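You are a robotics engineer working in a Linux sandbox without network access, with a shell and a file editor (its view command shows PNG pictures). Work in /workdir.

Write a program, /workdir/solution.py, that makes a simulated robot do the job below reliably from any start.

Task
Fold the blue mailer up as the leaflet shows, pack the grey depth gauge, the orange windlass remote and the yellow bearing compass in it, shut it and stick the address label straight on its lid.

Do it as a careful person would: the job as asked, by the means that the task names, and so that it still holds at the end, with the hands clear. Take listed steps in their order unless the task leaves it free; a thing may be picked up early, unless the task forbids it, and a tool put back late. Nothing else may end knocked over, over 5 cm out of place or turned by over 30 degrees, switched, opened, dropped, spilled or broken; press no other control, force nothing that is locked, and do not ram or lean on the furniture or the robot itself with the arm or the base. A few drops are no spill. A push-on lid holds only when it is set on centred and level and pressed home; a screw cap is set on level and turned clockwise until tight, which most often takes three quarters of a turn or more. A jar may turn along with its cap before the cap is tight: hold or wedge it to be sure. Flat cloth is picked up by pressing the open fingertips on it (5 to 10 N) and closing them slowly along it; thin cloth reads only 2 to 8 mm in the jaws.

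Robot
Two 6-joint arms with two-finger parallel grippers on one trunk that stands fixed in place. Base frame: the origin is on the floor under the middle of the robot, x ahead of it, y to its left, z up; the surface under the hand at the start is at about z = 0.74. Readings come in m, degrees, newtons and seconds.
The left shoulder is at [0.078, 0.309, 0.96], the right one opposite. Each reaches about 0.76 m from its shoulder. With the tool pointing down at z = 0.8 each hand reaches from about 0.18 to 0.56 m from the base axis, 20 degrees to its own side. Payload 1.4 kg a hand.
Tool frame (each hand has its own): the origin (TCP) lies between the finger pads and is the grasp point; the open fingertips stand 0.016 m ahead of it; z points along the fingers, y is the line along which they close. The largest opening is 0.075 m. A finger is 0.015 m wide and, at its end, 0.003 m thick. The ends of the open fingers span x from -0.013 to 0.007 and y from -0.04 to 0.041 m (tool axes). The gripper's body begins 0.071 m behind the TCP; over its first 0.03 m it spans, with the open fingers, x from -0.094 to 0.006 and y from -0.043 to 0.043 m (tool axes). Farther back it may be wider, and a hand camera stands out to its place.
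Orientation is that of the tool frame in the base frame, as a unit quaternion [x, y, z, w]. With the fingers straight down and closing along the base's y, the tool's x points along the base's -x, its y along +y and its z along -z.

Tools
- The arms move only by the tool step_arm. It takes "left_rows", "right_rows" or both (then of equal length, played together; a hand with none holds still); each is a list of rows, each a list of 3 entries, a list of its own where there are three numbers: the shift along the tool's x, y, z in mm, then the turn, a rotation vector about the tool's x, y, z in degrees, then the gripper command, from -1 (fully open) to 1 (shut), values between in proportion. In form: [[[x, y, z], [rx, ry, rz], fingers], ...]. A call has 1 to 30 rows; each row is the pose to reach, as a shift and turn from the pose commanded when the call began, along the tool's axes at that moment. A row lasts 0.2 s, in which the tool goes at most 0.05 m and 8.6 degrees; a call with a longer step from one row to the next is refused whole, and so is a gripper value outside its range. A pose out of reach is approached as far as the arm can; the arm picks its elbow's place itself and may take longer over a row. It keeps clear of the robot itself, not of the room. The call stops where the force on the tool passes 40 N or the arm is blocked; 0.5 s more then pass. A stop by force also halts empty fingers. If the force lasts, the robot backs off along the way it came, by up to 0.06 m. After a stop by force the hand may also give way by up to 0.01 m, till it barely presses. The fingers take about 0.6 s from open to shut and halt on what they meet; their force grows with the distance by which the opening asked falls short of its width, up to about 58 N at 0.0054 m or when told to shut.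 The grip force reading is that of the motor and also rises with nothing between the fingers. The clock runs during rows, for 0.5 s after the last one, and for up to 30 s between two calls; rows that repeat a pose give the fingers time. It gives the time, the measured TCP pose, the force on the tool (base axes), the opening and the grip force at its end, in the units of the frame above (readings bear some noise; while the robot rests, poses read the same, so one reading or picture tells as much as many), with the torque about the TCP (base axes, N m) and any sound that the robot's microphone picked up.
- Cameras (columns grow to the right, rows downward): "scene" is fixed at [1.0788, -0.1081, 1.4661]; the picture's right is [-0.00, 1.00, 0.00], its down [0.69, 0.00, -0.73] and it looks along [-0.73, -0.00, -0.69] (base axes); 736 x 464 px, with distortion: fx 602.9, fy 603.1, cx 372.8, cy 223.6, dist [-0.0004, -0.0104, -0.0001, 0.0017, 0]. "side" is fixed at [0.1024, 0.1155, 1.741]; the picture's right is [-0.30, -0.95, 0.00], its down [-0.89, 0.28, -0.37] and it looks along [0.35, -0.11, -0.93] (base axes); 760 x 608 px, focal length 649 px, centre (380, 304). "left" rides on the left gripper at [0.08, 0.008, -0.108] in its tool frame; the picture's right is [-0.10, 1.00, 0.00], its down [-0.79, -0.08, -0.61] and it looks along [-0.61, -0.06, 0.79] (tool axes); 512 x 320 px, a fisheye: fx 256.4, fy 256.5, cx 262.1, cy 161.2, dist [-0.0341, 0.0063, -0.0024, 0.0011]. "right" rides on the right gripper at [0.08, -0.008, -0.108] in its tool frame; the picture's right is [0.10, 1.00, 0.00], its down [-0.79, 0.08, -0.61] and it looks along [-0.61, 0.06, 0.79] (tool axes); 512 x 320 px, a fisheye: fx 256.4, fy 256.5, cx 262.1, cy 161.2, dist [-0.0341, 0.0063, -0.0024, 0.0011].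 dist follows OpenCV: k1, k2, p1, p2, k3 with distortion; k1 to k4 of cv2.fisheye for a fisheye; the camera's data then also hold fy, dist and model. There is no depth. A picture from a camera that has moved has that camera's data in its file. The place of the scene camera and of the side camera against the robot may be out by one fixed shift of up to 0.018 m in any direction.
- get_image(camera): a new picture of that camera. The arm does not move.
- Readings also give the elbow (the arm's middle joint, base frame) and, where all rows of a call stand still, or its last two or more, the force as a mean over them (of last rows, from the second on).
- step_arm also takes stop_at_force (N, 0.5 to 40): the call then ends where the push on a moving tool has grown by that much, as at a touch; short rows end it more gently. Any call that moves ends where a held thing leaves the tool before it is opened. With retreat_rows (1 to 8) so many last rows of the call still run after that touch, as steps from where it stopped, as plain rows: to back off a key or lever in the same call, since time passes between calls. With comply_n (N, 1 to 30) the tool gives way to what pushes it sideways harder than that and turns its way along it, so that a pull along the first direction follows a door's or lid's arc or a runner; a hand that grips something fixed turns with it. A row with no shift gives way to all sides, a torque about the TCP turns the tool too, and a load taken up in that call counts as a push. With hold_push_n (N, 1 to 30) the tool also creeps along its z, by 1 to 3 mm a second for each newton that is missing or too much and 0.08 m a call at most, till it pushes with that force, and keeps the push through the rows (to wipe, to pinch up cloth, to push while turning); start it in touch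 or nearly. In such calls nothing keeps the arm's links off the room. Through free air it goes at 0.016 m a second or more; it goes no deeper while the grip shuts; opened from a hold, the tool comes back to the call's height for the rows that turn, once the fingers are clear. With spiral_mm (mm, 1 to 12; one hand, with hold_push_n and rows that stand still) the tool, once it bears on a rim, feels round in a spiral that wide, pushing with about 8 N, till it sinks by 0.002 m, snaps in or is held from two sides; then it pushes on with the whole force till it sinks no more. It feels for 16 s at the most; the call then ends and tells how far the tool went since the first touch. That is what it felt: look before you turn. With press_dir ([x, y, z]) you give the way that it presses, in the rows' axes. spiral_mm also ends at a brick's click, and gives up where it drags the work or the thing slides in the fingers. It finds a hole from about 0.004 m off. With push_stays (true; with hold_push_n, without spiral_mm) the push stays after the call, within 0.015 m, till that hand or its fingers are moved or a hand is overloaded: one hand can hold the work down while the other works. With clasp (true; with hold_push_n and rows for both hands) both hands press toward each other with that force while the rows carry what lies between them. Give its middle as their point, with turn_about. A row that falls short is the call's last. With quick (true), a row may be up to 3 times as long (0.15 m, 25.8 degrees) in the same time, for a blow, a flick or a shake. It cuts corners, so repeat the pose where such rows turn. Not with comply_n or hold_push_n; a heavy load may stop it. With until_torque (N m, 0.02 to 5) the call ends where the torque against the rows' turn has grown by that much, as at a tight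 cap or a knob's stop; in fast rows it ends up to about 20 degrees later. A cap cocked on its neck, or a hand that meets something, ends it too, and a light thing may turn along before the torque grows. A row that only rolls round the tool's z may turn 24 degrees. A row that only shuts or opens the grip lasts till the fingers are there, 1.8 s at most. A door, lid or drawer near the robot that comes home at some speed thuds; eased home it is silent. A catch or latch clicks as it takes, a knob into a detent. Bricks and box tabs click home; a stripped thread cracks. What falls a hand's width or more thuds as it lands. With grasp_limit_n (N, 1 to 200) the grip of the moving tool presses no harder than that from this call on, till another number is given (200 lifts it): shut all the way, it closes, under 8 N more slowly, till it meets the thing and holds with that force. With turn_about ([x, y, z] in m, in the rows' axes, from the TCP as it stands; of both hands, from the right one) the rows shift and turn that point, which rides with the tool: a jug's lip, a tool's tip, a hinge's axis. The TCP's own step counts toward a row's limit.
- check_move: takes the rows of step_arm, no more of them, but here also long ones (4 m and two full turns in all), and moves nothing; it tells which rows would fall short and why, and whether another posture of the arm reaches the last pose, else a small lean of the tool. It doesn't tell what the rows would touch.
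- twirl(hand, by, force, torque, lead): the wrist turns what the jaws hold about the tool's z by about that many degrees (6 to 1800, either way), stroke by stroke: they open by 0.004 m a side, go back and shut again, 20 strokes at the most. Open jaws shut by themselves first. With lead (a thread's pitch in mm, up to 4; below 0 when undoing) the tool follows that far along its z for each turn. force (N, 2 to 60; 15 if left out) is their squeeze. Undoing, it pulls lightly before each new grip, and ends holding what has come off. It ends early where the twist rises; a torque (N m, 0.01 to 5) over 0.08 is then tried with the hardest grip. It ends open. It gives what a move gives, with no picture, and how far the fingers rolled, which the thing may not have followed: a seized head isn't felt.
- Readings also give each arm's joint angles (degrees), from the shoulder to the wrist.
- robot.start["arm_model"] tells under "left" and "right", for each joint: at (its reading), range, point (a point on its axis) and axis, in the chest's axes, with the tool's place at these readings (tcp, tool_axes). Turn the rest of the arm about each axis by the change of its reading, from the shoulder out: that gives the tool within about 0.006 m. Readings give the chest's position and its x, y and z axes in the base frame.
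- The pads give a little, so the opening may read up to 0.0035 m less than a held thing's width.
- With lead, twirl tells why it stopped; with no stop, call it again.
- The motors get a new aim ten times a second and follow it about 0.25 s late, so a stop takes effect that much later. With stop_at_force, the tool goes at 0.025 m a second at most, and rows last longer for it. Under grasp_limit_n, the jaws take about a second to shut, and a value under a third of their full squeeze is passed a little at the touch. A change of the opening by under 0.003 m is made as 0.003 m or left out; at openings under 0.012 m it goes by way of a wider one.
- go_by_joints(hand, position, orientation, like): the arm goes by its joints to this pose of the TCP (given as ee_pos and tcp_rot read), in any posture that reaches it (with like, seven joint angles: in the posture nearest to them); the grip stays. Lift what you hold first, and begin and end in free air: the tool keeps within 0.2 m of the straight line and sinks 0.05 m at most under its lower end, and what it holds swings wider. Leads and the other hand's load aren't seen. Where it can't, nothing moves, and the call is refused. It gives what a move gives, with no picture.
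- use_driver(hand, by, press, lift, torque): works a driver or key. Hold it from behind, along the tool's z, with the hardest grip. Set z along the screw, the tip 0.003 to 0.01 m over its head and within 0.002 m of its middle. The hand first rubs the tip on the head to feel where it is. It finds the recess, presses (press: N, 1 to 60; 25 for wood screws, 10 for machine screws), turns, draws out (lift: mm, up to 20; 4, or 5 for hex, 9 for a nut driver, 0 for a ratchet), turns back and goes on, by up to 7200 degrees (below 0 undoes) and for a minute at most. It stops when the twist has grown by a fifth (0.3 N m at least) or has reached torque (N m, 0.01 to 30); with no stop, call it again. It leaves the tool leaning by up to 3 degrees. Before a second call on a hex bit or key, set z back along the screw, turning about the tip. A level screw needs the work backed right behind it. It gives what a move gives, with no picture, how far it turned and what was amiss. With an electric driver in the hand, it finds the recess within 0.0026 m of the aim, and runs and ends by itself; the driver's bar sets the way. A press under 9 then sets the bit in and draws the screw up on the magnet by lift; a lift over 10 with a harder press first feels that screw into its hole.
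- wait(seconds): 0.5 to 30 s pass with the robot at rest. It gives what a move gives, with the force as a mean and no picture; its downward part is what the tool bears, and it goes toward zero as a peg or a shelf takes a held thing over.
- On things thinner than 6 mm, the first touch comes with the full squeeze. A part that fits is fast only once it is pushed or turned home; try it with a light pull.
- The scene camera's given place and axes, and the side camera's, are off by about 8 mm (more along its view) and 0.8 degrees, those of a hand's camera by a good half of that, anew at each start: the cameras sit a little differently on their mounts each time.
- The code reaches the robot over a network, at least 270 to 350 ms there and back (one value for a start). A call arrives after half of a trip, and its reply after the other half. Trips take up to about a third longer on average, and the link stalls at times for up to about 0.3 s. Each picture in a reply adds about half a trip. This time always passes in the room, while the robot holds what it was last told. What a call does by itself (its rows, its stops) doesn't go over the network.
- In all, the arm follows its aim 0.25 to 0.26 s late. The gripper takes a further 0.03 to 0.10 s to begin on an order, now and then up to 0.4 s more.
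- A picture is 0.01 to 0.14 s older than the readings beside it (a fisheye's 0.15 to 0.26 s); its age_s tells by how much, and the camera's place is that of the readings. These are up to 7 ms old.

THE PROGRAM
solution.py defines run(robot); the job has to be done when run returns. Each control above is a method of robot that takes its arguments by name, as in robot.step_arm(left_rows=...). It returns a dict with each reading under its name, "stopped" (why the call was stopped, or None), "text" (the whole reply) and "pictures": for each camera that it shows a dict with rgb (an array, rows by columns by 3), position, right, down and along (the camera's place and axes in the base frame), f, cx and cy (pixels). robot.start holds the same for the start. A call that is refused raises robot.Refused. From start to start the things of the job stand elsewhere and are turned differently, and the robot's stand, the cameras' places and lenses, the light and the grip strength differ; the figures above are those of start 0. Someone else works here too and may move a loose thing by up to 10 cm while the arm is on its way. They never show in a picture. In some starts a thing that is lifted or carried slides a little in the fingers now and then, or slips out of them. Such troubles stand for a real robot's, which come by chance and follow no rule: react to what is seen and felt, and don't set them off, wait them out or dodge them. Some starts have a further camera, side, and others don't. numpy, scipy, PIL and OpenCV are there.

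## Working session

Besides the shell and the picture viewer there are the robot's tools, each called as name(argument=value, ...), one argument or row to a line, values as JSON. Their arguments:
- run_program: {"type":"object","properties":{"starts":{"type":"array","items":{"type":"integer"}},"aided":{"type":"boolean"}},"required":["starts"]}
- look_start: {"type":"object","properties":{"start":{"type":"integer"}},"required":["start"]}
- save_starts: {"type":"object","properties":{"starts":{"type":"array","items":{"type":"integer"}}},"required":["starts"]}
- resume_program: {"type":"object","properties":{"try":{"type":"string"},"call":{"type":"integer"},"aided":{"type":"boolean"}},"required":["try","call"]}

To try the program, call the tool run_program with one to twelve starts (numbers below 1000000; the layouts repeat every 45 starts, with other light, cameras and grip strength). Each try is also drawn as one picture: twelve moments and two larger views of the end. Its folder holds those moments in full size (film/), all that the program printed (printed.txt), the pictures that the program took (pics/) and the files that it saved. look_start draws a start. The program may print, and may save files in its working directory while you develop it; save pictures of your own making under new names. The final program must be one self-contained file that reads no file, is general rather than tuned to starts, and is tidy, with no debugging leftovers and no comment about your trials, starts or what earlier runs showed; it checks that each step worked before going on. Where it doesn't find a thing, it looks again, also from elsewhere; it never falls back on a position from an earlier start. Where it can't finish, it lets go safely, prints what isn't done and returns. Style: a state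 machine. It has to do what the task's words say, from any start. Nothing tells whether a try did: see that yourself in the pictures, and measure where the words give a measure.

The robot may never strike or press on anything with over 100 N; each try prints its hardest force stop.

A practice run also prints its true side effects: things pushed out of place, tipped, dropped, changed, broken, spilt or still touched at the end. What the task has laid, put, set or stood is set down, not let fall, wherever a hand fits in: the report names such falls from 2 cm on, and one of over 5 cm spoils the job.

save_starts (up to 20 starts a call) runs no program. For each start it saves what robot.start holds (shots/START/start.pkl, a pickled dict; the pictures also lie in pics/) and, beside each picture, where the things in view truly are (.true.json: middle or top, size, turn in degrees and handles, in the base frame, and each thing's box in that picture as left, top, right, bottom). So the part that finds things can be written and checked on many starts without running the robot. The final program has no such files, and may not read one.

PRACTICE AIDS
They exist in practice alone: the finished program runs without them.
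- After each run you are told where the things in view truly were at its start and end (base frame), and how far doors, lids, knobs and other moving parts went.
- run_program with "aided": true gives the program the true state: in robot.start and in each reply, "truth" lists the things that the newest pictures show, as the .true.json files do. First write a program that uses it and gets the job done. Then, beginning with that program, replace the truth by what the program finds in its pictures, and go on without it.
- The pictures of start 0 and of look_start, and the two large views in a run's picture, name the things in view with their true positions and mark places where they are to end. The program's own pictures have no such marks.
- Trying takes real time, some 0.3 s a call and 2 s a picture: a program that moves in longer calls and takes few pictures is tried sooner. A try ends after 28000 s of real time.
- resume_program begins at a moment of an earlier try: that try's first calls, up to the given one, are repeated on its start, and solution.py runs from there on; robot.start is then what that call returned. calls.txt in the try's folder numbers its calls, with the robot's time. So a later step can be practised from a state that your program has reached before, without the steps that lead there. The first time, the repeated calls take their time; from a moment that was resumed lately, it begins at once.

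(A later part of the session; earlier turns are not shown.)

run_program(
  starts=[124,125,126,127,128,129,130,131,132,133,134,135],
  aided=false,
)

```text
start 124: the program ran to its end; ended at 2265 s after 963 calls; force stops 0; side effects: none; picture: runs/082_start124/film.png
truly, at the start (base frame, m): blue mailer middle [0.314, -0.214, 0.741], turned -95.0 degrees; grey depth gauge middle [0.497, 0.129, 0.758], turned -94.0 degrees; blue mailer inside top [0.318, -0.215, 0.743], turned -95.0 degrees; orange windlass remote middle [0.407, 0.13, 0.758], turned -87.0 degrees; yellow bearing compass middle [0.322, 0.131, 0.758], turned -91.0 degrees; address label middle [0.479, -0.496, 0.815], turned -114.0 degrees; blue mailer back wall middle [0.409, -0.222, 0.741], turned to -0.0 degrees (shut 90.0, open 0.0); blue mailer front wall middle [0.219, -0.207, 0.741], turned to 0.0 degrees (shut 90.0, open 0.0); blue mailer right outer wall middle [0.303, -0.351, 0.741], turned to 0.0 degrees (shut 90.0, open 0.0); blue mailer right back ear middle [0.397, -0.349, 0.741], turned to 0.0 degrees (shut 90.0, open 0.0); blue mailer right front ear middle [0.21, -0.334, 0.741], turned to -0.0 degrees (shut 90.0, open 0.0); blue mailer right wall top middle [0.3, -0.388, 0.741], turned to 0.0 degrees (shut 90.0, open 0.0); blue mailer left outer wall middle [0.325, -0.078, 0.741], turned to 0.0 degrees (shut 90.0, open 0.0); blue mailer left back ear middle [0.417, -0.095, 0.741], turned to 0.0 degrees (shut 90.0, open 0.0); blue mailer left front ear middle [0.231, -0.08, 0.741], turned to -0.0 degrees (shut 90.0, open 0.0); blue mailer lid middle [0.502, -0.229, 0.741], turned to -0.0 degrees (shut 90.0, open 0.0)
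truly, at the end (base frame, m): blue mailer middle [0.351, -0.091, 0.741], turned -98.0 degrees; grey depth gauge middle [0.367, -0.038, 0.752], turned 175.0 degrees; blue mailer inside top [0.355, -0.092, 0.743], turned -98.0 degrees; orange windlass remote middle [0.353, -0.091, 0.752], turned -6.0 degrees; yellow bearing compass middle [0.345, -0.147, 0.752], turned 170.0 degrees; address label middle [0.345, -0.115, 0.808], turned -98.0 degrees; blue mailer right wall top middle [0.338, -0.191, 0.809], turned to 80.3 degrees (shut 90.0, open 0.0); blue mailer right outer wall middle [0.337, -0.194, 0.775], turned to 89.7 degrees (shut 90.0, open 0.0); blue mailer right inner wall middle [0.338, -0.187, 0.777], turned to 99.0 degrees (shut 90.0, open 0.0); blue mailer right lid wing middle [0.339, -0.182, 0.781], turned to 92.6 degrees (shut 90.0, open 0.0); blue mailer right front ear middle [0.304, -0.186, 0.774], turned to 89.6 degrees (shut 90.0, open 0.0); blue mailer lid middle [0.351, -0.091, 0.806], turned to 91.1 degrees (shut 90.0, open 0.0); label feeder middle [0.513, -0.511, 0.777], turned -114.0 degrees; teal crew t-shirt middle [0.572, 0.356, 0.774], its own corners (two of the hem, then the upper outer ends) [[0.538, 0.245, 0.751], [0.629, 0.351, 0.746], [0.615, 0.364, 0.758], [0.498, 0.317, 0.745]], the middle of its top edge [0.601, 0.419, 0.749], 19% lying open; instrument board middle [0.412, 0.13, 0.744], turned -91.0 degrees; white washing basket middle [0.58, 0.348, 0.77], turned 0.0 degrees
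truly, parts that move: blue mailer back wall turns from 90 (shut) to 0 (open) degrees: -0 at the start, -0 to 91.1 on the way, 91.1 at the end; blue mailer front wall turns from 90 (shut) to 0 (open) degrees: 0 at the start, 0 to 143.8 on the way, 89.2 at the end; blue mailer right outer wall turns from 90 (shut) to 0 (open) degrees: 0 at the start, 0 to 90.4 on the way, 89.7 at the end; blue mailer right back ear turns from 90 (shut) to 0 (open) degrees: 0 at the start, 0 to 145.6 on the way, 89.6 at the end; blue mailer right front ear turns from 90 (shut) to 0 (open) degrees: -0 at the start, -8.7 to 146.5 on the way, 89.6 at the end; blue mailer right wall top turns from 90 (shut) to 0 (open) degrees: 0 at the start, -0.5 to 99.5 on the way, 80.3 at the end; blue mailer left outer wall turns from 90 (shut) to 0 (open) degrees: 0 at the start, 0 to 90.4 on the way, 89.6 at the end; blue mailer left back ear turns from 90 (shut) to 0 (open) degrees: 0 at the start, 0 to 152.7 on the way, 89.6 at the end
The mailer is folded, packed, shut and labelled.

start 125: the program ran to its end; ended at 2314 s after 1005 calls; force stops 0; side effects: none; picture: runs/082_start125/film.png
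truly, at the start (base frame, m): blue mailer middle [0.275, -0.2, 0.741], turned -100.0 degrees; grey depth gauge middle [0.421, 0.185, 0.758], turned 85.0 degrees; blue mailer inside top [0.279, -0.201, 0.743], turned -100.0 degrees; orange windlass remote middle [0.511, 0.182, 0.758], turned 92.0 degrees; yellow bearing compass middle [0.596, 0.179, 0.758], turned 88.0 degrees; address label middle [0.425, -0.476, 0.815], turned -79.0 degrees; blue mailer back wall middle [0.369, -0.216, 0.741], turned to -0.0 degrees (shut 90.0, open 0.0); blue mailer right outer wall middle [0.252, -0.336, 0.741], turned to 0.0 degrees (shut 90.0, open 0.0); blue mailer right back ear middle [0.346, -0.342, 0.741], turned to 0.0 degrees (shut 90.0, open 0.0); blue mailer front wall middle [0.182, -0.185, 0.741], turned to 0.0 degrees (shut 90.0, open 0.0); blue mailer right wall top middle [0.246, -0.372, 0.741], turned to 0.0 degrees (shut 90.0, open 0.0); blue mailer lid middle [0.461, -0.232, 0.741], turned to -0.0 degrees (shut 90.0, open 0.0); blue mailer right front ear middle [0.161, -0.311, 0.741], turned to -0.0 degrees (shut 90.0, open 0.0); blue mailer right lid wing middle [0.442, -0.347, 0.741], turned to 0.0 degrees (shut 90.0, open 0.0); blue mailer left back ear middle [0.389, -0.09, 0.741], turned to 0.0 degrees (shut 90.0, open 0.0); blue mailer right inner wall middle [0.24, -0.408, 0.741], turned to 0.0 degrees (shut 90.0, open 0.0)
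truly, at the end (base frame, m): blue mailer middle [0.346, -0.041, 0.741], turned -91.0 degrees; address label middle [0.384, -0.082, 0.809], turned -53.0 degrees; blue mailer lid middle [0.347, -0.041, 0.806], turned to 91.2 degrees (shut 90.0, open 0.0); blue mailer front wall middle [0.284, -0.039, 0.775], turned to 89.3 degrees (shut 90.0, open 0.0); blue mailer tuck flap middle [0.287, -0.04, 0.774], turned to 88.4 degrees (shut 90.0, open 0.0); blue mailer left wall top middle [0.349, 0.059, 0.809], turned to 83.2 degrees (shut 90.0, open 0.0); blue mailer right wall top middle [0.344, -0.141, 0.809], turned to 81.2 degrees (shut 90.0, open 0.0); blue mailer left lid wing middle [0.349, 0.05, 0.781], turned to 92.1 degrees (shut 90.0, open 0.0); blue mailer left inner wall middle [0.349, 0.055, 0.776], turned to 96.1 degrees (shut 90.0, open 0.0); blue mailer left outer wall middle [0.349, 0.062, 0.775], turned to 89.6 degrees (shut 90.0, open 0.0); blue mailer right inner wall middle [0.344, -0.137, 0.777], turned to 98.2 degrees (shut 90.0, open 0.0); blue mailer back wall middle [0.407, -0.043, 0.775], turned to 91.0 degrees (shut 90.0, open 0.0); blue mailer right outer wall middle [0.344, -0.145, 0.775], turned to 89.7 degrees (shut 90.0, open 0.0); label feeder middle [0.462, -0.468, 0.777], turned -79.0 degrees; instrument board middle [0.506, 0.182, 0.744], turned 88.0 degrees
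truly, parts that move: blue mailer back wall turns from 90 (shut) to 0 (open) degrees: -0 at the start, -0.3 to 91.1 on the way, 91 at the end; blue mailer right outer wall turns from 90 (shut) to 0 (open) degrees: 0 at the start, 0 to 90.4 on the way, 89.7 at the end; blue mailer right back ear turns from 90 (shut) to 0 (open) degrees: 0 at the start, 0 to 145.6 on the way, 89.6 at the end; blue mailer front wall turns from 90 (shut) to 0 (open) degrees: 0 at the start, 0 to 148.2 on the way, 89.3 at the end; blue mailer right wall top turns from 90 (shut) to 0 (open) degrees: 0 at the start, -0.8 to 99.6 on the way, 81.2 at the end; blue mailer lid turns from 90 (shut) to 0 (open) degrees: -0 at the start, -2.1 to 91.2 on the way, 91.2 at the end; blue mailer right front ear turns from 90 (shut) to 0 (open) degrees: -0 at the start, -33 to 147.3 on the way, 89.6 at the end; blue mailer right lid wing turns from 90 (shut) to 0 (open) degrees: 0 at the start, -0.2 to 153.8 on the way, 91.3 at the end
Setback at "fetch an item": the orange windlass remote is not where it was
The label is not on the lid.
Setback at "peel the label": the label is not to be seen
Setback at "peel the label": the label is not to be seen
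Setback at "peel the label": the label is not to be seen
Setback at "peel the label": the label is not to be seen
Stopped at "peel the label". Not done: stick the label on.

start 126: the program ran to its end; ended at 3327 s after 1246 calls; force stops 0; side effects: none; picture: runs/082_start126/film.png
truly, at the start (base frame, m): blue mailer middle [0.45, -0.222, 0.741], turned -98.0 degrees; grey depth gauge middle [0.683, 0.116, 0.758], turned -100.0 degrees; blue mailer inside top [0.454, -0.222, 0.743], turned -98.0 degrees; orange windlass remote middle [0.593, 0.127, 0.758], turned -93.0 degrees; yellow bearing compass middle [0.509, 0.138, 0.758], turned -97.0 degrees; address label middle [0.602, -0.508, 0.815], turned -77.0 degrees; blue mailer right front ear middle [0.339, -0.334, 0.741], turned to -0.0 degrees (shut 90.0, open 0.0); blue mailer front wall middle [0.356, -0.208, 0.741], turned to 0.0 degrees (shut 90.0, open 0.0); blue mailer right outer wall middle [0.43, -0.357, 0.741], turned to 0.0 degrees (shut 90.0, open 0.0); blue mailer right wall top middle [0.425, -0.394, 0.741], turned to 0.0 degrees (shut 90.0, open 0.0); blue mailer right inner wall middle [0.42, -0.43, 0.741], turned to 0.0 degrees (shut 90.0, open 0.0); blue mailer right back ear middle [0.524, -0.361, 0.741], turned to 0.0 degrees (shut 90.0, open 0.0); blue mailer left front ear middle [0.376, -0.082, 0.741], turned to -0.0 degrees (shut 90.0, open 0.0); blue mailer back wall middle [0.544, -0.235, 0.741], turned to -0.0 degrees (shut 90.0, open 0.0); blue mailer left outer wall middle [0.47, -0.086, 0.741], turned to 0.0 degrees (shut 90.0, open 0.0); blue mailer left wall top middle [0.475, -0.049, 0.741], turned to 0.0 degrees (shut 90.0, open 0.0)
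truly, at the end (base frame, m): blue mailer middle [0.406, -0.215, 0.741], turned -84.0 degrees; grey depth gauge middle [0.698, 0.148, 0.758], turned -110.0 degrees; blue mailer inside top [0.41, -0.215, 0.743], turned -84.0 degrees; orange windlass remote middle [0.409, -0.218, 0.752], turned -172.0 degrees; yellow bearing compass middle [0.409, -0.268, 0.752], turned -115.0 degrees; address label middle [0.602, -0.508, 0.815], turned -77.0 degrees; blue mailer tuck flap middle [0.47, -0.209, 0.958], turned to -0.0 degrees (shut 90.0, open 0.0); blue mailer lid middle [0.469, -0.209, 0.868], turned to -0.3 degrees (shut 90.0, open 0.0); blue mailer left wall top middle [0.397, -0.116, 0.809], turned to 82.4 degrees (shut 90.0, open 0.0); blue mailer left lid wing middle [0.457, -0.093, 0.869], turned to 0.0 degrees (shut 90.0, open 0.0); blue mailer front wall middle [0.345, -0.221, 0.775], turned to 89.5 degrees (shut 90.0, open 0.0); blue mailer left front ear middle [0.363, -0.119, 0.774], turned to 89.5 degrees (shut 90.0, open 0.0); blue mailer left inner wall middle [0.397, -0.119, 0.776], turned to 96.9 degrees (shut 90.0, open 0.0); blue mailer left outer wall middle [0.396, -0.112, 0.775], turned to 89.6 degrees (shut 90.0, open 0.0); blue mailer left back ear middle [0.431, -0.112, 0.774], turned to 89.6 degrees (shut 90.0, open 0.0); blue mailer right wall top middle [0.416, -0.315, 0.809], turned to 80.4 degrees (shut 90.0, open 0.0)
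truly, parts that move: blue mailer right front ear turns from 90 (shut) to 0 (open) degrees: -0 at the start, -13.4 to 146.4 on the way, 89.6 at the end; blue mailer front wall turns from 90 (shut) to 0 (open) degrees: 0 at the start, 0 to 147 on the way, 89.5 at the end; blue mailer right outer wall turns from 90 (shut) to 0 (open) degrees: 0 at the start, -0.1 to 90.4 on the way, 89.7 at the end; blue mailer right wall top turns from 90 (shut) to 0 (open) degrees: 0 at the start, -0.5 to 99.4 on the way, 80.4 at the end; blue mailer right inner wall turns from 90 (shut) to 0 (open) degrees: 0 at the start, 0 to 106.7 on the way, 98.9 at the end; blue mailer right back ear turns from 90 (shut) to 0 (open) degrees: 0 at the start, 0 to 150 on the way, 89.6 at the end; blue mailer left front ear turns from 90 (shut) to 0 (open) degrees: -0 at the start, -27.9 to 146.1 on the way, 89.5 at the end; blue mailer back wall turns from 90 (shut) to 0 (open) degrees: -0 at the start, -0 to 90.3 on the way, 89.6 at the end
Setback at "lift the back": the fingers hold nothing
Setback at "lift the back": the fingers hold nothing
Setback at "lift the back": the fingers hold nothing
Setback at "fetch an item": there is no room for the hands
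Setback at "fetch an item": there is no room for the hands
Setback at "fetch an item": there is no room for the hands
Setback at "fetch an item": there is no room for the hands
Setback at "fetch an item": there is no room for the hands
Setback at "fetch an item": there is no room for the hands
Setback at "fetch an item": there is no room for the hands
Setback at "fetch an item": there is no room for the hands
Setback at "fetch an item": there is no room for the hands
Setback at "fetch an item": there is no room for the hands
Setback at "fetch an item": there is no room for the hands
Setback at "fetch an item": there is no room for the hands
Setback at "fetch an item": there is no room for the hands
Setback at "fetch an item": there is no room for the hands
Setback at "fetch an item": there is no room for the hands
Setback at "fetch an item": there is no room for the hands
Setback at "fetch an item": there is no room for the hands
Setback at "fetch an item": there is no room for the hands
Setback at "fetch an item": there is no room for the hands
Setback at "fetch an item": there is no room for the hands
Setback at "fetch an item": there is no room for the hands
Setback at "fetch an item": there is no room for the hands
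Setback at "fetch an item": there is no room for the hands
Stopped at "fetch an item". Not done: pack the grey depth gauge, shut the lid, stick the label on.

start 127: the program ran to its end; ended at 2144 s after 926 calls; force stops 0; side effects: none; picture: runs/082_start127/film.png
truly, at the start (base frame, m): blue mailer middle [0.369, -0.046, 0.741], turned -74.0 degrees; grey depth gauge middle [0.605, 0.271, 0.758], turned -95.0 degrees; blue mailer inside top [0.373, -0.045, 0.743], turned -74.0 degrees; orange windlass remote middle [0.515, 0.273, 0.758], turned -88.0 degrees; yellow bearing compass middle [0.43, 0.276, 0.758], turned -92.0 degrees; address label middle [0.545, -0.328, 0.815], turned -64.0 degrees; blue mailer front wall middle [0.278, -0.073, 0.741], turned to 0.0 degrees (shut 90.0, open 0.0); blue mailer right front ear middle [0.315, -0.195, 0.741], turned to -0.0 degrees (shut 90.0, open 0.0); blue mailer right outer wall middle [0.407, -0.178, 0.741], turned to 0.0 degrees (shut 90.0, open 0.0); blue mailer back wall middle [0.46, -0.02, 0.741], turned to -0.0 degrees (shut 90.0, open 0.0); blue mailer left front ear middle [0.243, 0.05, 0.741], turned to -0.0 degrees (shut 90.0, open 0.0); blue mailer right wall top middle [0.418, -0.213, 0.741], turned to 0.0 degrees (shut 90.0, open 0.0); blue mailer left outer wall middle [0.33, 0.085, 0.741], turned to 0.0 degrees (shut 90.0, open 0.0); blue mailer right back ear middle [0.495, -0.142, 0.741], turned to 0.0 degrees (shut 90.0, open 0.0); blue mailer right inner wall middle [0.428, -0.248, 0.741], turned to 0.0 degrees (shut 90.0, open 0.0); blue mailer left wall top middle [0.32, 0.12, 0.741], turned to 0.0 degrees (shut 90.0, open 0.0)
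truly, at the end (base frame, m): blue mailer middle [0.355, 0.006, 0.741], turned -92.0 degrees; grey depth gauge middle [0.366, 0.058, 0.752], turned -180.0 degrees; blue mailer inside top [0.359, 0.006, 0.743], turned -92.0 degrees; orange windlass remote middle [0.363, 0.005, 0.752], turned 180.0 degrees; yellow bearing compass middle [0.361, -0.052, 0.752], turned -158.0 degrees; address label middle [0.353, -0.017, 0.808], turned -93.0 degrees; blue mailer left wall top middle [0.358, 0.106, 0.809], turned to 83.1 degrees (shut 90.0, open 0.0); blue mailer right wall top middle [0.351, -0.094, 0.809], turned to 80.3 degrees (shut 90.0, open 0.0); blue mailer left front ear middle [0.324, 0.107, 0.774], turned to 89.5 degrees (shut 90.0, open 0.0); blue mailer left outer wall middle [0.358, 0.11, 0.775], turned to 89.6 degrees (shut 90.0, open 0.0); instrument board middle [0.52, 0.273, 0.744], turned -92.0 degrees; blue mailer left inner wall middle [0.358, 0.102, 0.776], turned to 96.3 degrees (shut 90.0, open 0.0); blue mailer right outer wall middle [0.351, -0.097, 0.775], turned to 89.7 degrees (shut 90.0, open 0.0); blue mailer left lid wing middle [0.359, 0.098, 0.781], turned to 91.0 degrees (shut 90.0, open 0.0); blue mailer right front ear middle [0.317, -0.093, 0.774], turned to 89.6 degrees (shut 90.0, open 0.0); blue mailer right inner wall middle [0.351, -0.09, 0.777], turned to 99.0 degrees (shut 90.0, open 0.0)
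truly, parts that move: blue mailer front wall turns from 90 (shut) to 0 (open) degrees: 0 at the start, 0 to 145.8 on the way, 89.2 at the end; blue mailer right front ear turns from 90 (shut) to 0 (open) degrees: -0 at the start, -26 to 146.5 on the way, 89.6 at the end; blue mailer right outer wall turns from 90 (shut) to 0 (open) degrees: 0 at the start, -0.1 to 90.4 on the way, 89.7 at the end; blue mailer back wall turns from 90 (shut) to 0 (open) degrees: -0 at the start, -0.1 to 92.2 on the way, 91.1 at the end; blue mailer left front ear turns from 90 (shut) to 0 (open) degrees: -0 at the start, -26 to 147.7 on the way, 89.5 at the end; blue mailer right wall top turns from 90 (shut) to 0 (open) degrees: 0 at the start, -0.9 to 99.5 on the way, 80.3 at the end; blue mailer left outer wall turns from 90 (shut) to 0 (open) degrees: 0 at the start, 0 to 90.4 on the way, 89.6 at the end; blue mailer right back ear turns from 90 (shut) to 0 (open) degrees: 0 at the start, 0 to 144.5 on the way, 89.6 at the end
The mailer is folded, packed, shut and labelled.

start 128: the program ran to its end; ended at 2211 s after 954 calls; force stops 0; side effects: none; picture: runs/082_start128/film.png
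truly, at the start (base frame, m): blue mailer middle [0.319, -0.132, 0.741], turned -71.0 degrees; grey depth gauge middle [0.573, 0.239, 0.758], turned -94.0 degrees; blue mailer inside top [0.322, -0.131, 0.743], turned -71.0 degrees; orange windlass remote middle [0.483, 0.239, 0.758], turned -87.0 degrees; yellow bearing compass middle [0.398, 0.24, 0.758], turned -91.0 degrees; address label middle [0.484, -0.394, 0.815], turned -95.0 degrees; blue mailer front wall middle [0.229, -0.163, 0.741], turned to 0.0 degrees (shut 90.0, open 0.0); blue mailer back wall middle [0.408, -0.1, 0.741], turned to -0.0 degrees (shut 90.0, open 0.0); blue mailer left outer wall middle [0.273, -0.003, 0.741], turned to 0.0 degrees (shut 90.0, open 0.0); blue mailer left front ear middle [0.188, -0.043, 0.741], turned to -0.0 degrees (shut 90.0, open 0.0); blue mailer right outer wall middle [0.364, -0.261, 0.741], turned to 0.0 degrees (shut 90.0, open 0.0); blue mailer left back ear middle [0.365, 0.019, 0.741], turned to 0.0 degrees (shut 90.0, open 0.0); blue mailer right front ear middle [0.273, -0.283, 0.741], turned to -0.0 degrees (shut 90.0, open 0.0); blue mailer left wall top middle [0.261, 0.032, 0.741], turned to 0.0 degrees (shut 90.0, open 0.0); blue mailer left inner wall middle [0.249, 0.066, 0.741], turned to 0.0 degrees (shut 90.0, open 0.0); blue mailer right back ear middle [0.449, -0.221, 0.741], turned to 0.0 degrees (shut 90.0, open 0.0)
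truly, at the end (base frame, m): blue mailer middle [0.344, 0.002, 0.741], turned -96.0 degrees; grey depth gauge middle [0.341, 0.06, 0.752], turned 178.0 degrees; blue mailer inside top [0.348, 0.002, 0.743], turned -96.0 degrees; orange windlass remote middle [0.354, 0.005, 0.752], turned -6.0 degrees; yellow bearing compass middle [0.35, -0.057, 0.752], turned -73.0 degrees; address label middle [0.34, -0.017, 0.808], turned -97.0 degrees; label feeder middle [0.522, -0.398, 0.777], turned -95.0 degrees; blue mailer left wall top middle [0.355, 0.102, 0.809], turned to 82.4 degrees (shut 90.0, open 0.0); instrument board middle [0.488, 0.239, 0.744], turned -91.0 degrees; blue mailer right wall top middle [0.333, -0.097, 0.809], turned to 80.5 degrees (shut 90.0, open 0.0); blue mailer left front ear middle [0.321, 0.106, 0.774], turned to 89.6 degrees (shut 90.0, open 0.0); blue mailer left outer wall middle [0.356, 0.105, 0.775], turned to 89.6 degrees (shut 90.0, open 0.0); blue mailer left inner wall middle [0.355, 0.098, 0.776], turned to 96.9 degrees (shut 90.0, open 0.0); blue mailer left lid wing middle [0.355, 0.094, 0.781], turned to 89.1 degrees (shut 90.0, open 0.0); blue mailer right outer wall middle [0.332, -0.101, 0.775], turned to 89.7 degrees (shut 90.0, open 0.0); blue mailer right inner wall middle [0.333, -0.094, 0.777], turned to 98.8 degrees (shut 90.0, open 0.0)
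truly, parts that move: blue mailer front wall turns from 90 (shut) to 0 (open) degrees: 0 at the start, 0 to 145.7 on the way, 89.2 at the end; blue mailer back wall turns from 90 (shut) to 0 (open) degrees: -0 at the start, -0.1 to 91.1 on the way, 91.1 at the end; blue mailer left outer wall turns from 90 (shut) to 0 (open) degrees: 0 at the start, -0.1 to 90.4 on the way, 89.6 at the end; blue mailer left front ear turns from 90 (shut) to 0 (open) degrees: -0 at the start, -25.7 to 147.3 on the way, 89.6 at the end; blue mailer right outer wall turns from 90 (shut) to 0 (open) degrees: 0 at the start, -0.1 to 90.4 on the way, 89.7 at the end; blue mailer left back ear turns from 90 (shut) to 0 (open) degrees: 0 at the start, 0 to 146.1 on the way, 89.6 at the end; blue mailer right front ear turns from 90 (shut) to 0 (open) degrees: -0 at the start, -25.7 to 146.9 on the way, 89.6 at the end; blue mailer left wall top turns from 90 (shut) to 0 (open) degrees: 0 at the start, -0.3 to 99.1 on the way, 82.4 at the end
The mailer is folded, packed, shut and labelled.

start 129: the program ran to its end; ended at 3081 s after 1130 calls; force stops 1, the hardest at 40 N; side effects: none; picture: runs/082_start129/film.png
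truly, at the start (base frame, m): blue mailer middle [0.24, -0.175, 0.741], turned -83.0 degrees; grey depth gauge middle [0.509, 0.122, 0.758], turned -98.0 degrees; blue mailer inside top [0.244, -0.175, 0.743], turned -83.0 degrees; orange windlass remote middle [0.419, 0.129, 0.758], turned -91.0 degrees; yellow bearing compass middle [0.334, 0.136, 0.758], turned -95.0 degrees; address label middle [0.394, -0.521, 0.815], turned -64.0 degrees; blue mailer right back ear middle [0.348, -0.291, 0.741], turned to 0.0 degrees (shut 90.0, open 0.0); blue mailer back wall middle [0.335, -0.164, 0.741], turned to -0.0 degrees (shut 90.0, open 0.0); blue mailer right outer wall middle [0.256, -0.311, 0.741], turned to 0.0 degrees (shut 90.0, open 0.0); teal crew t-shirt middle [0.522, 0.356, 0.774], its own corners (two of the hem, then the upper outer ends) [[0.488, 0.245, 0.751], [0.579, 0.351, 0.746], [0.565, 0.364, 0.758], [0.448, 0.317, 0.745]], the middle of its top edge [0.551, 0.419, 0.749], 19% lying open; blue mailer right wall top middle [0.26, -0.348, 0.741], turned to 0.0 degrees (shut 90.0, open 0.0); blue mailer right lid wing middle [0.441, -0.27, 0.741], turned to 0.0 degrees (shut 90.0, open 0.0); blue mailer lid middle [0.427, -0.154, 0.741], turned to -0.0 degrees (shut 90.0, open 0.0); white washing basket middle [0.53, 0.348, 0.77], turned 0.0 degrees; blue mailer right inner wall middle [0.264, -0.384, 0.741], turned to 0.0 degrees (shut 90.0, open 0.0); blue mailer right front ear middle [0.162, -0.313, 0.741], turned to -0.0 degrees (shut 90.0, open 0.0)
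truly, at the end (base frame, m): blue mailer middle [0.384, -0.1, 0.741], turned -88.0 degrees; grey depth gauge middle [0.386, -0.043, 0.752], turned 0.0 degrees; blue mailer inside top [0.388, -0.1, 0.743], turned -88.0 degrees; orange windlass remote middle [0.39, -0.101, 0.752], turned -1.0 degrees; yellow bearing compass middle [0.138, 0.075, 0.749], turned -96.0 degrees; address label middle [0.394, -0.521, 0.815], turned -64.0 degrees; blue mailer front wall middle [0.322, -0.102, 0.775], turned to 89.2 degrees (shut 90.0, open 0.0); blue mailer lid middle [0.447, -0.098, 0.868], turned to -0.4 degrees (shut 90.0, open 0.0); blue mailer left wall top middle [0.38, 0.0, 0.809], turned to 81.7 degrees (shut 90.0, open 0.0); blue mailer tuck flap middle [0.448, -0.098, 0.958], turned to -0.0 degrees (shut 90.0, open 0.0); blue mailer left inner wall middle [0.38, -0.003, 0.776], turned to 97.6 degrees (shut 90.0, open 0.0); blue mailer right wall top middle [0.387, -0.2, 0.809], turned to 80.4 degrees (shut 90.0, open 0.0); blue mailer left outer wall middle [0.38, 0.004, 0.775], turned to 89.6 degrees (shut 90.0, open 0.0); blue mailer left lid wing middle [0.442, 0.019, 0.869], turned to 0.6 degrees (shut 90.0, open 0.0); blue mailer right front ear middle [0.353, -0.201, 0.774], turned to 89.6 degrees (shut 90.0, open 0.0); blue mailer back wall middle [0.446, -0.098, 0.775], turned to 89.7 degrees (shut 90.0, open 0.0)
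truly, parts that move: blue mailer right back ear turns from 90 (shut) to 0 (open) degrees: 0 at the start, 0 to 155.4 on the way, 89.6 at the end; blue mailer back wall turns from 90 (shut) to 0 (open) degrees: -0 at the start, -0.1 to 90.5 on the way, 89.7 at the end; blue mailer right outer wall turns from 90 (shut) to 0 (open) degrees: 0 at the start, -0.1 to 90.5 on the way, 89.7 at the end; blue mailer right wall top turns from 90 (shut) to 0 (open) degrees: 0 at the start, -0.6 to 99.3 on the way, 80.4 at the end; blue mailer right lid wing turns from 90 (shut) to 0 (open) degrees: 0 at the start, 0 to 0.1 on the way, 0.1 at the end; blue mailer lid turns from 90 (shut) to 0 (open) degrees: -0 at the start, -0.4 to 0.1 on the way, -0.4 at the end; blue mailer right inner wall turns from 90 (shut) to 0 (open) degrees: 0 at the start, 0 to 108.3 on the way, 98.9 at the end; blue mailer right front ear turns from 90 (shut) to 0 (open) degrees: -0 at the start, -14.5 to 147 on the way, 89.6 at the end
Setback at "fold the front": stopped in row 8 (right hand): the force on the tool passed its limit at 40 N (the readings are from after the stop); the commanded pose is now the measured one
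Setback at "lay the item": stopped in row 6 (left hand): the held thing left the tool; the commanded pose is now the measured one
The yellow bearing compass has slipped out of the fingers.
Setback at "fetch an item": the yellow bearing compass is not to be seen
Setback at "fetch an item": the yellow bearing compass is not to be seen
Setback at "fetch an item": the arm fell short of a pose
Setback at "fetch an item": there is no room for the hands
Setback at "fetch an item": there is no room for the hands
Setback at "fetch an item": there is no room for the hands
Setback at "fetch an item": there is no room for the hands
Setback at "fetch an item": there is no room for the hands
Setback at "fetch an item": there is no room for the hands
Setback at "fetch an item": there is no room for the hands
Setback at "fetch an item": there is no room for the hands
Setback at "fetch an item": there is no room for the hands
Setback at "fetch an item": there is no room for the hands
Setback at "fetch an item": there is no room for the hands
Setback at "fetch an item": there is no room for the hands
Setback at "fetch an item": there is no room for the hands
Setback at "fetch an item": there is no room for the hands
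Setback at "fetch an item": there is no room for the hands
Setback at "fetch an item": there is no room for the hands
Setback at "fetch an item": there is no room for the hands
Setback at "fetch an item": there is no room for the hands
Setback at "fetch an item": the yellow bearing compass is not to be seen
Setback at "fetch an item": there is no room for the hands
Setback at "fetch an item": there is no room for the hands
Setback at "fetch an item": there is no room for the hands
Setback at "fetch an item": there is no room for the hands
Stopped at "fetch an item". Not done: pack the yellow bearing compass, shut the lid, stick the label on.

start 130: the program ran to its end; ended at 2299 s after 982 calls; force stops 0; side effects: none; picture: runs/082_start130/film.png
truly, at the start (base frame, m): blue mailer middle [0.31, -0.19, 0.741], turned -99.0 degrees; grey depth gauge middle [0.519, 0.164, 0.758], turned -95.0 degrees; blue mailer inside top [0.314, -0.19, 0.743], turned -99.0 degrees; orange windlass remote middle [0.429, 0.168, 0.758], turned -88.0 degrees; yellow bearing compass middle [0.344, 0.171, 0.758], turned -92.0 degrees; address label middle [0.414, -0.408, 0.815], turned -124.0 degrees; blue mailer left inner wall middle [0.342, 0.018, 0.741], turned to 0.0 degrees (shut 90.0, open 0.0); blue mailer left wall top middle [0.337, -0.018, 0.741], turned to 0.0 degrees (shut 90.0, open 0.0); blue mailer left front ear middle [0.237, -0.049, 0.741], turned to -0.0 degrees (shut 90.0, open 0.0); blue mailer left outer wall middle [0.331, -0.054, 0.741], turned to 0.0 degrees (shut 90.0, open 0.0); blue mailer right outer wall middle [0.289, -0.325, 0.741], turned to 0.0 degrees (shut 90.0, open 0.0); blue mailer back wall middle [0.404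, -0.204, 0.741], turned to -0.0 degrees (shut 90.0, open 0.0); blue mailer left back ear middle [0.422, -0.078, 0.741], turned to 0.0 degrees (shut 90.0, open 0.0); blue mailer right back ear middle [0.383, -0.33, 0.741], turned to 0.0 degrees (shut 90.0, open 0.0); blue mailer right wall top middle [0.284, -0.361, 0.741], turned to 0.0 degrees (shut 90.0, open 0.0); blue mailer front wall middle [0.216, -0.175, 0.741], turned to 0.0 degrees (shut 90.0, open 0.0)
truly, at the end (base frame, m): blue mailer middle [0.366, -0.031, 0.741], turned -87.0 degrees; grey depth gauge middle [0.371, 0.024, 0.752], turned -178.0 degrees; blue mailer inside top [0.37, -0.03, 0.743], turned -87.0 degrees; orange windlass remote middle [0.361, -0.027, 0.752], turned 6.0 degrees; yellow bearing compass middle [0.376, -0.087, 0.752], turned -157.0 degrees; address label middle [0.366, -0.05, 0.808], turned -85.0 degrees; label feeder middle [0.445, -0.43, 0.777], turned -124.0 degrees; blue mailer right wall top middle [0.371, -0.131, 0.809], turned to 80.1 degrees (shut 90.0, open 0.0); teal crew t-shirt middle [0.522, 0.406, 0.774], its own corners (two of the hem, then the upper outer ends) [[0.488, 0.295, 0.751], [0.579, 0.401, 0.746], [0.565, 0.414, 0.758], [0.448, 0.367, 0.745]], the middle of its top edge [0.551, 0.469, 0.749], 19% lying open; blue mailer right front ear middle [0.337, -0.133, 0.774], turned to 89.6 degrees (shut 90.0, open 0.0); blue mailer right outer wall middle [0.372, -0.134, 0.775], turned to 89.7 degrees (shut 90.0, open 0.0); blue mailer right inner wall middle [0.371, -0.127, 0.777], turned to 99.2 degrees (shut 90.0, open 0.0); blue mailer right lid wing middle [0.372, -0.123, 0.781], turned to 89.1 degrees (shut 90.0, open 0.0); white washing basket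 middle [0.53, 0.398, 0.77], turned 0.0 degrees; blue mailer right back ear middle [0.405, -0.129, 0.773], turned to 89.6 degrees (shut 90.0, open 0.0); instrument board middle [0.434, 0.168, 0.744], turned -92.0 degrees
truly, parts that move: blue mailer left inner wall turns from 90 (shut) to 0 (open) degrees: 0 at the start, 0 to 109.5 on the way, 96.9 at the end; blue mailer left wall top turns from 90 (shut) to 0 (open) degrees: 0 at the start, -0.4 to 98.2 on the way, 82.4 at the end; blue mailer left front ear turns from 90 (shut) to 0 (open) degrees: -0 at the start, -25.5 to 146.7 on the way, 89.5 at the end; blue mailer left outer wall turns from 90 (shut) to 0 (open) degrees: 0 at the start, 0 to 90.4 on the way, 89.6 at the end; blue mailer right outer wall turns from 90 (shut) to 0 (open) degrees: 0 at the start, -0.1 to 90.4 on the way, 89.7 at the end; blue mailer back wall turns from 90 (shut) to 0 (open) degrees: -0 at the start, -0.4 to 91.1 on the way, 91.1 at the end; blue mailer left back ear turns from 90 (shut) to 0 (open) degrees: 0 at the start, 0 to 149.4 on the way, 89.6 at the end; blue mailer right back ear turns from 90 (shut) to 0 (open) degrees: 0 at the start, 0 to 147 on the way, 89.6 at the end
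The mailer is folded, packed, shut and labelled.

start 131: the program ran to its end; ended at 2200 s after 953 calls; force stops 0; side effects: none; picture: runs/082_start131/film.png
truly, at the start (base frame, m): blue mailer middle [0.325, -0.246, 0.741], turned -87.0 degrees; grey depth gauge middle [0.562, 0.122, 0.758], turned -97.0 degrees; blue mailer inside top [0.329, -0.245, 0.743], turned -87.0 degrees; orange windlass remote middle [0.473, 0.129, 0.758], turned -90.0 degrees; yellow bearing compass middle [0.388, 0.135, 0.758], turned -94.0 degrees; address label middle [0.495, -0.477, 0.815], turned -109.0 degrees; blue mailer front wall middle [0.231, -0.251, 0.741], turned to 0.0 degrees (shut 90.0, open 0.0); blue mailer right front ear middle [0.239, -0.378, 0.741], turned to -0.0 degrees (shut 90.0, open 0.0); blue mailer right outer wall middle [0.333, -0.382, 0.741], turned to 0.0 degrees (shut 90.0, open 0.0); blue mailer back wall middle [0.42, -0.24, 0.741], turned to -0.0 degrees (shut 90.0, open 0.0); blue mailer right wall top middle [0.335, -0.419, 0.741], turned to 0.0 degrees (shut 90.0, open 0.0); blue mailer left front ear middle [0.225, -0.124, 0.741], turned to -0.0 degrees (shut 90.0, open 0.0); blue mailer right back ear middle [0.426, -0.368, 0.741], turned to 0.0 degrees (shut 90.0, open 0.0); blue mailer left outer wall middle [0.318, -0.109, 0.741], turned to 0.0 degrees (shut 90.0, open 0.0); blue mailer right inner wall middle [0.337, -0.455, 0.741], turned to 0.0 degrees (shut 90.0, open 0.0); blue mailer left back ear middle [0.412, -0.113, 0.741], turned to 0.0 degrees (shut 90.0, open 0.0)
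truly, at the end (base frame, m): blue mailer middle [0.37, -0.15, 0.741], turned -91.0 degrees; grey depth gauge middle [0.393, -0.096, 0.752], turned 179.0 degrees; blue mailer inside top [0.374, -0.15, 0.743], turned -91.0 degrees; orange windlass remote middle [0.371, -0.149, 0.752], turned -2.0 degrees; yellow bearing compass middle [0.372, -0.206, 0.752], turned -144.0 degrees; address label middle [0.369, -0.171, 0.808], turned -90.0 degrees; blue mailer right wall top middle [0.368, -0.25, 0.809], turned to 80.3 degrees (shut 90.0, open 0.0); blue mailer right front ear middle [0.334, -0.25, 0.774], turned to 89.6 degrees (shut 90.0, open 0.0); blue mailer right outer wall middle [0.368, -0.253, 0.775], turned to 89.7 degrees (shut 90.0, open 0.0); blue mailer right lid wing middle [0.369, -0.242, 0.781], turned to 90.4 degrees (shut 90.0, open 0.0); blue mailer right inner wall middle [0.368, -0.246, 0.777], turned to 99.0 degrees (shut 90.0, open 0.0); blue mailer right back ear middle [0.402, -0.251, 0.773], turned to 89.6 degrees (shut 90.0, open 0.0); blue mailer lid middle [0.37, -0.15, 0.806], turned to 91.3 degrees (shut 90.0, open 0.0); blue mailer front wall middle [0.308, -0.149, 0.775], turned to 89.4 degrees (shut 90.0, open 0.0); blue mailer tuck flap middle [0.311, -0.149, 0.774], turned to 88.3 degrees (shut 90.0, open 0.0); blue mailer back wall middle [0.431, -0.151, 0.775], turned to 90.9 degrees (shut 90.0, open 0.0)
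truly, parts that move: blue mailer front wall turns from 90 (shut) to 0 (open) degrees: 0 at the start, 0 to 145.8 on the way, 89.4 at the end; blue mailer right front ear turns from 90 (shut) to 0 (open) degrees: -0 at the start, -26 to 146.8 on the way, 89.6 at the end; blue mailer right outer wall turns from 90 (shut) to 0 (open) degrees: 0 at the start, -0.1 to 90.4 on the way, 89.7 at the end; blue mailer back wall turns from 90 (shut) to 0 (open) degrees: -0 at the start, -0 to 91.1 on the way, 90.9 at the end; blue mailer right wall top turns from 90 (shut) to 0 (open) degrees: 0 at the start, -1.1 to 99.4 on the way, 80.3 at the end; blue mailer left front ear turns from 90 (shut) to 0 (open) degrees: -0 at the start, -26 to 146.7 on the way, 89.5 at the end; blue mailer right back ear turns from 90 (shut) to 0 (open) degrees: 0 at the start, 0 to 149.6 on the way, 89.6 at the end; blue mailer left outer wall turns from 90 (shut) to 0 (open) degrees: 0 at the start, -0.1 to 90.4 on the way, 89.6 at the end
The mailer is folded, packed, shut and labelled.

start 132: the program ran to its end; ended at 2208 s after 966 calls; force stops 0; side effects: none; picture: runs/082_start132/film.png
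truly, at the start (base frame, m): blue mailer middle [0.305, -0.103, 0.741], turned -108.0 degrees; grey depth gauge middle [0.53, 0.286, 0.758], turned -95.0 degrees; blue mailer inside top [0.309, -0.104, 0.743], turned -108.0 degrees; orange windlass remote middle [0.44, 0.289, 0.758], turned -88.0 degrees; yellow bearing compass middle [0.355, 0.291, 0.758], turned -92.0 degrees; address label middle [0.462, -0.397, 0.815], turned -60.0 degrees; blue mailer back wall middle [0.396, -0.133, 0.741], turned to -0.0 degrees (shut 90.0, open 0.0); blue mailer front wall middle [0.215, -0.074, 0.741], turned to 0.0 degrees (shut 90.0, open 0.0); blue mailer left outer wall middle [0.347, 0.027, 0.741], turned to 0.0 degrees (shut 90.0, open 0.0); blue mailer left back ear middle [0.434, -0.011, 0.741], turned to 0.0 degrees (shut 90.0, open 0.0); blue mailer right outer wall middle [0.263, -0.233, 0.741], turned to 0.0 degrees (shut 90.0, open 0.0); blue mailer left front ear middle [0.255, 0.047, 0.741], turned to -0.0 degrees (shut 90.0, open 0.0); blue mailer left wall top middle [0.359, 0.062, 0.741], turned to 0.0 degrees (shut 90.0, open 0.0); blue mailer right back ear middle [0.355, -0.253, 0.741], turned to 0.0 degrees (shut 90.0, open 0.0); blue mailer right front ear middle [0.177, -0.195, 0.741], turned to -0.0 degrees (shut 90.0, open 0.0); blue mailer lid middle [0.484, -0.161, 0.741], turned to -0.0 degrees (shut 90.0, open 0.0)
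truly, at the end (base frame, m): blue mailer middle [0.364, 0.017, 0.741], turned -72.0 degrees; grey depth gauge middle [0.368, 0.076, 0.752], turned -162.0 degrees; blue mailer inside top [0.368, 0.018, 0.743], turned -72.0 degrees; orange windlass remote middle [0.369, 0.016, 0.752], turned -161.0 degrees; yellow bearing compass middle [0.385, -0.031, 0.752], turned -93.0 degrees; address label middle [0.365, -0.005, 0.808], turned -71.0 degrees; label feeder middle [0.495, -0.378, 0.777], turned -60.0 degrees; instrument board middle [0.445, 0.289, 0.744], turned -92.0 degrees; blue mailer left wall top middle [0.333, 0.112, 0.809], turned to 82.1 degrees (shut 90.0, open 0.0); blue mailer left outer wall middle [0.332, 0.115, 0.775], turned to 89.6 degrees (shut 90.0, open 0.0); blue mailer left back ear middle [0.365, 0.122, 0.773], turned to 89.6 degrees (shut 90.0, open 0.0); blue mailer left inner wall middle [0.334, 0.109, 0.776], turned to 97.2 degrees (shut 90.0, open 0.0); blue mailer left lid wing middle [0.337, 0.104, 0.781], turned to 91.9 degrees (shut 90.0, open 0.0); blue mailer left front ear middle [0.301, 0.102, 0.774], turned to 89.6 degrees (shut 90.0, open 0.0); teal crew t-shirt middle [0.522, 0.506, 0.774], its own corners (two of the hem, then the upper outer ends) [[0.488, 0.395, 0.751], [0.579, 0.501, 0.746], [0.565, 0.514, 0.758], [0.448, 0.467, 0.745]], the middle of its top edge [0.551, 0.569, 0.749], 19% lying open; blue mailer right wall top middle [0.395, -0.078, 0.809], turned to 80.6 degrees (shut 90.0, open 0.0)
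truly, parts that move: blue mailer back wall turns from 90 (shut) to 0 (open) degrees: -0 at the start, -0 to 91.1 on the way, 91.1 at the end; blue mailer front wall turns from 90 (shut) to 0 (open) degrees: 0 at the start, 0 to 145.9 on the way, 89.2 at the end; blue mailer left outer wall turns from 90 (shut) to 0 (open) degrees: 0 at the start, 0 to 90.6 on the way, 89.6 at the end; blue mailer left back ear turns from 90 (shut) to 0 (open) degrees: 0 at the start, 0 to 149.1 on the way, 89.6 at the end; blue mailer right outer wall turns from 90 (shut) to 0 (open) degrees: 0 at the start, -0.1 to 90.4 on the way, 89.7 at the end; blue mailer left front ear turns from 90 (shut) to 0 (open) degrees: -0 at the start, -26.4 to 146.5 on the way, 89.6 at the end; blue mailer left wall top turns from 90 (shut) to 0 (open) degrees: 0 at the start, -0.7 to 98 on the way, 82.1 at the end; blue mailer right back ear turns from 90 (shut) to 0 (open) degrees: 0 at the start, 0 to 145.9 on the way, 89.6 at the end
Setback at "fetch an item": the orange windlass remote is not where it was
The mailer is folded, packed, shut and labelled.

start 133: the program ran to its end; ended at 2408 s after 1016 calls; force stops 0; side effects: none; picture: runs/082_start133/film.png
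truly, at the start (base frame, m): blue mailer middle [0.259, -0.178, 0.741], turned -103.0 degrees; grey depth gauge middle [0.528, 0.139, 0.758], turned -106.0 degrees; blue mailer inside top [0.263, -0.179, 0.743], turned -103.0 degrees; orange windlass remote middle [0.44, 0.159, 0.758], turned -99.0 degrees; yellow bearing compass middle [0.357, 0.178, 0.758], turned -103.0 degrees; address label middle [0.45, -0.443, 0.815], turned -111.0 degrees; blue mailer back wall middle [0.352, -0.199, 0.741], turned to -0.0 degrees (shut 90.0, open 0.0); blue mailer right back ear middle [0.322, -0.323, 0.741], turned to 0.0 degrees (shut 90.0, open 0.0); blue mailer right outer wall middle [0.229, -0.312, 0.741], turned to 0.0 degrees (shut 90.0, open 0.0); blue mailer lid middle [0.443, -0.219, 0.741], turned to -0.0 degrees (shut 90.0, open 0.0); blue mailer right lid wing middle [0.418, -0.334, 0.741], turned to 0.0 degrees (shut 90.0, open 0.0); blue mailer right wall top middle [0.221, -0.347, 0.741], turned to 0.0 degrees (shut 90.0, open 0.0); blue mailer left back ear middle [0.379, -0.074, 0.741], turned to 0.0 degrees (shut 90.0, open 0.0); blue mailer front wall middle [0.167, -0.157, 0.741], turned to 0.0 degrees (shut 90.0, open 0.0); blue mailer right inner wall middle [0.213, -0.383, 0.741], turned to 0.0 degrees (shut 90.0, open 0.0); blue mailer right front ear middle [0.14, -0.282, 0.741], turned to -0.0 degrees (shut 90.0, open 0.0)
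truly, at the end (base frame, m): blue mailer middle [0.343, -0.05, 0.741], turned -94.0 degrees; grey depth gauge middle [0.36, 0.004, 0.752], turned -10.0 degrees; blue mailer inside top [0.347, -0.05, 0.743], turned -94.0 degrees; orange windlass remote middle [0.34, -0.046, 0.752], turned -4.0 degrees; yellow bearing compass middle [0.342, -0.106, 0.752], turned -85.0 degrees; address label middle [0.34, -0.073, 0.808], turned -95.0 degrees; blue mailer right wall top middle [0.336, -0.15, 0.809], turned to 80.7 degrees (shut 90.0, open 0.0); label feeder middle [0.486, -0.457, 0.777], turned -111.0 degrees; blue mailer right outer wall middle [0.336, -0.153, 0.775], turned to 89.7 degrees (shut 90.0, open 0.0); blue mailer right front ear middle [0.302, -0.148, 0.774], turned to 89.6 degrees (shut 90.0, open 0.0); blue mailer right inner wall middle [0.337, -0.146, 0.777], turned to 98.6 degrees (shut 90.0, open 0.0); blue mailer right lid wing middle [0.338, -0.141, 0.781], turned to 92.8 degrees (shut 90.0, open 0.0); blue mailer right back ear middle [0.37, -0.152, 0.773], turned to 89.6 degrees (shut 90.0, open 0.0); teal crew t-shirt middle [0.522, 0.406, 0.774], its own corners (two of the hem, then the upper outer ends) [[0.488, 0.295, 0.751], [0.579, 0.401, 0.746], [0.565, 0.414, 0.758], [0.448, 0.367, 0.745]], the middle of its top edge [0.551, 0.469, 0.749], 19% lying open; white washing basket middle [0.53, 0.398, 0.77], turned 0.0 degrees; instrument board middle [0.445, 0.158, 0.744], turned -103.0 degrees
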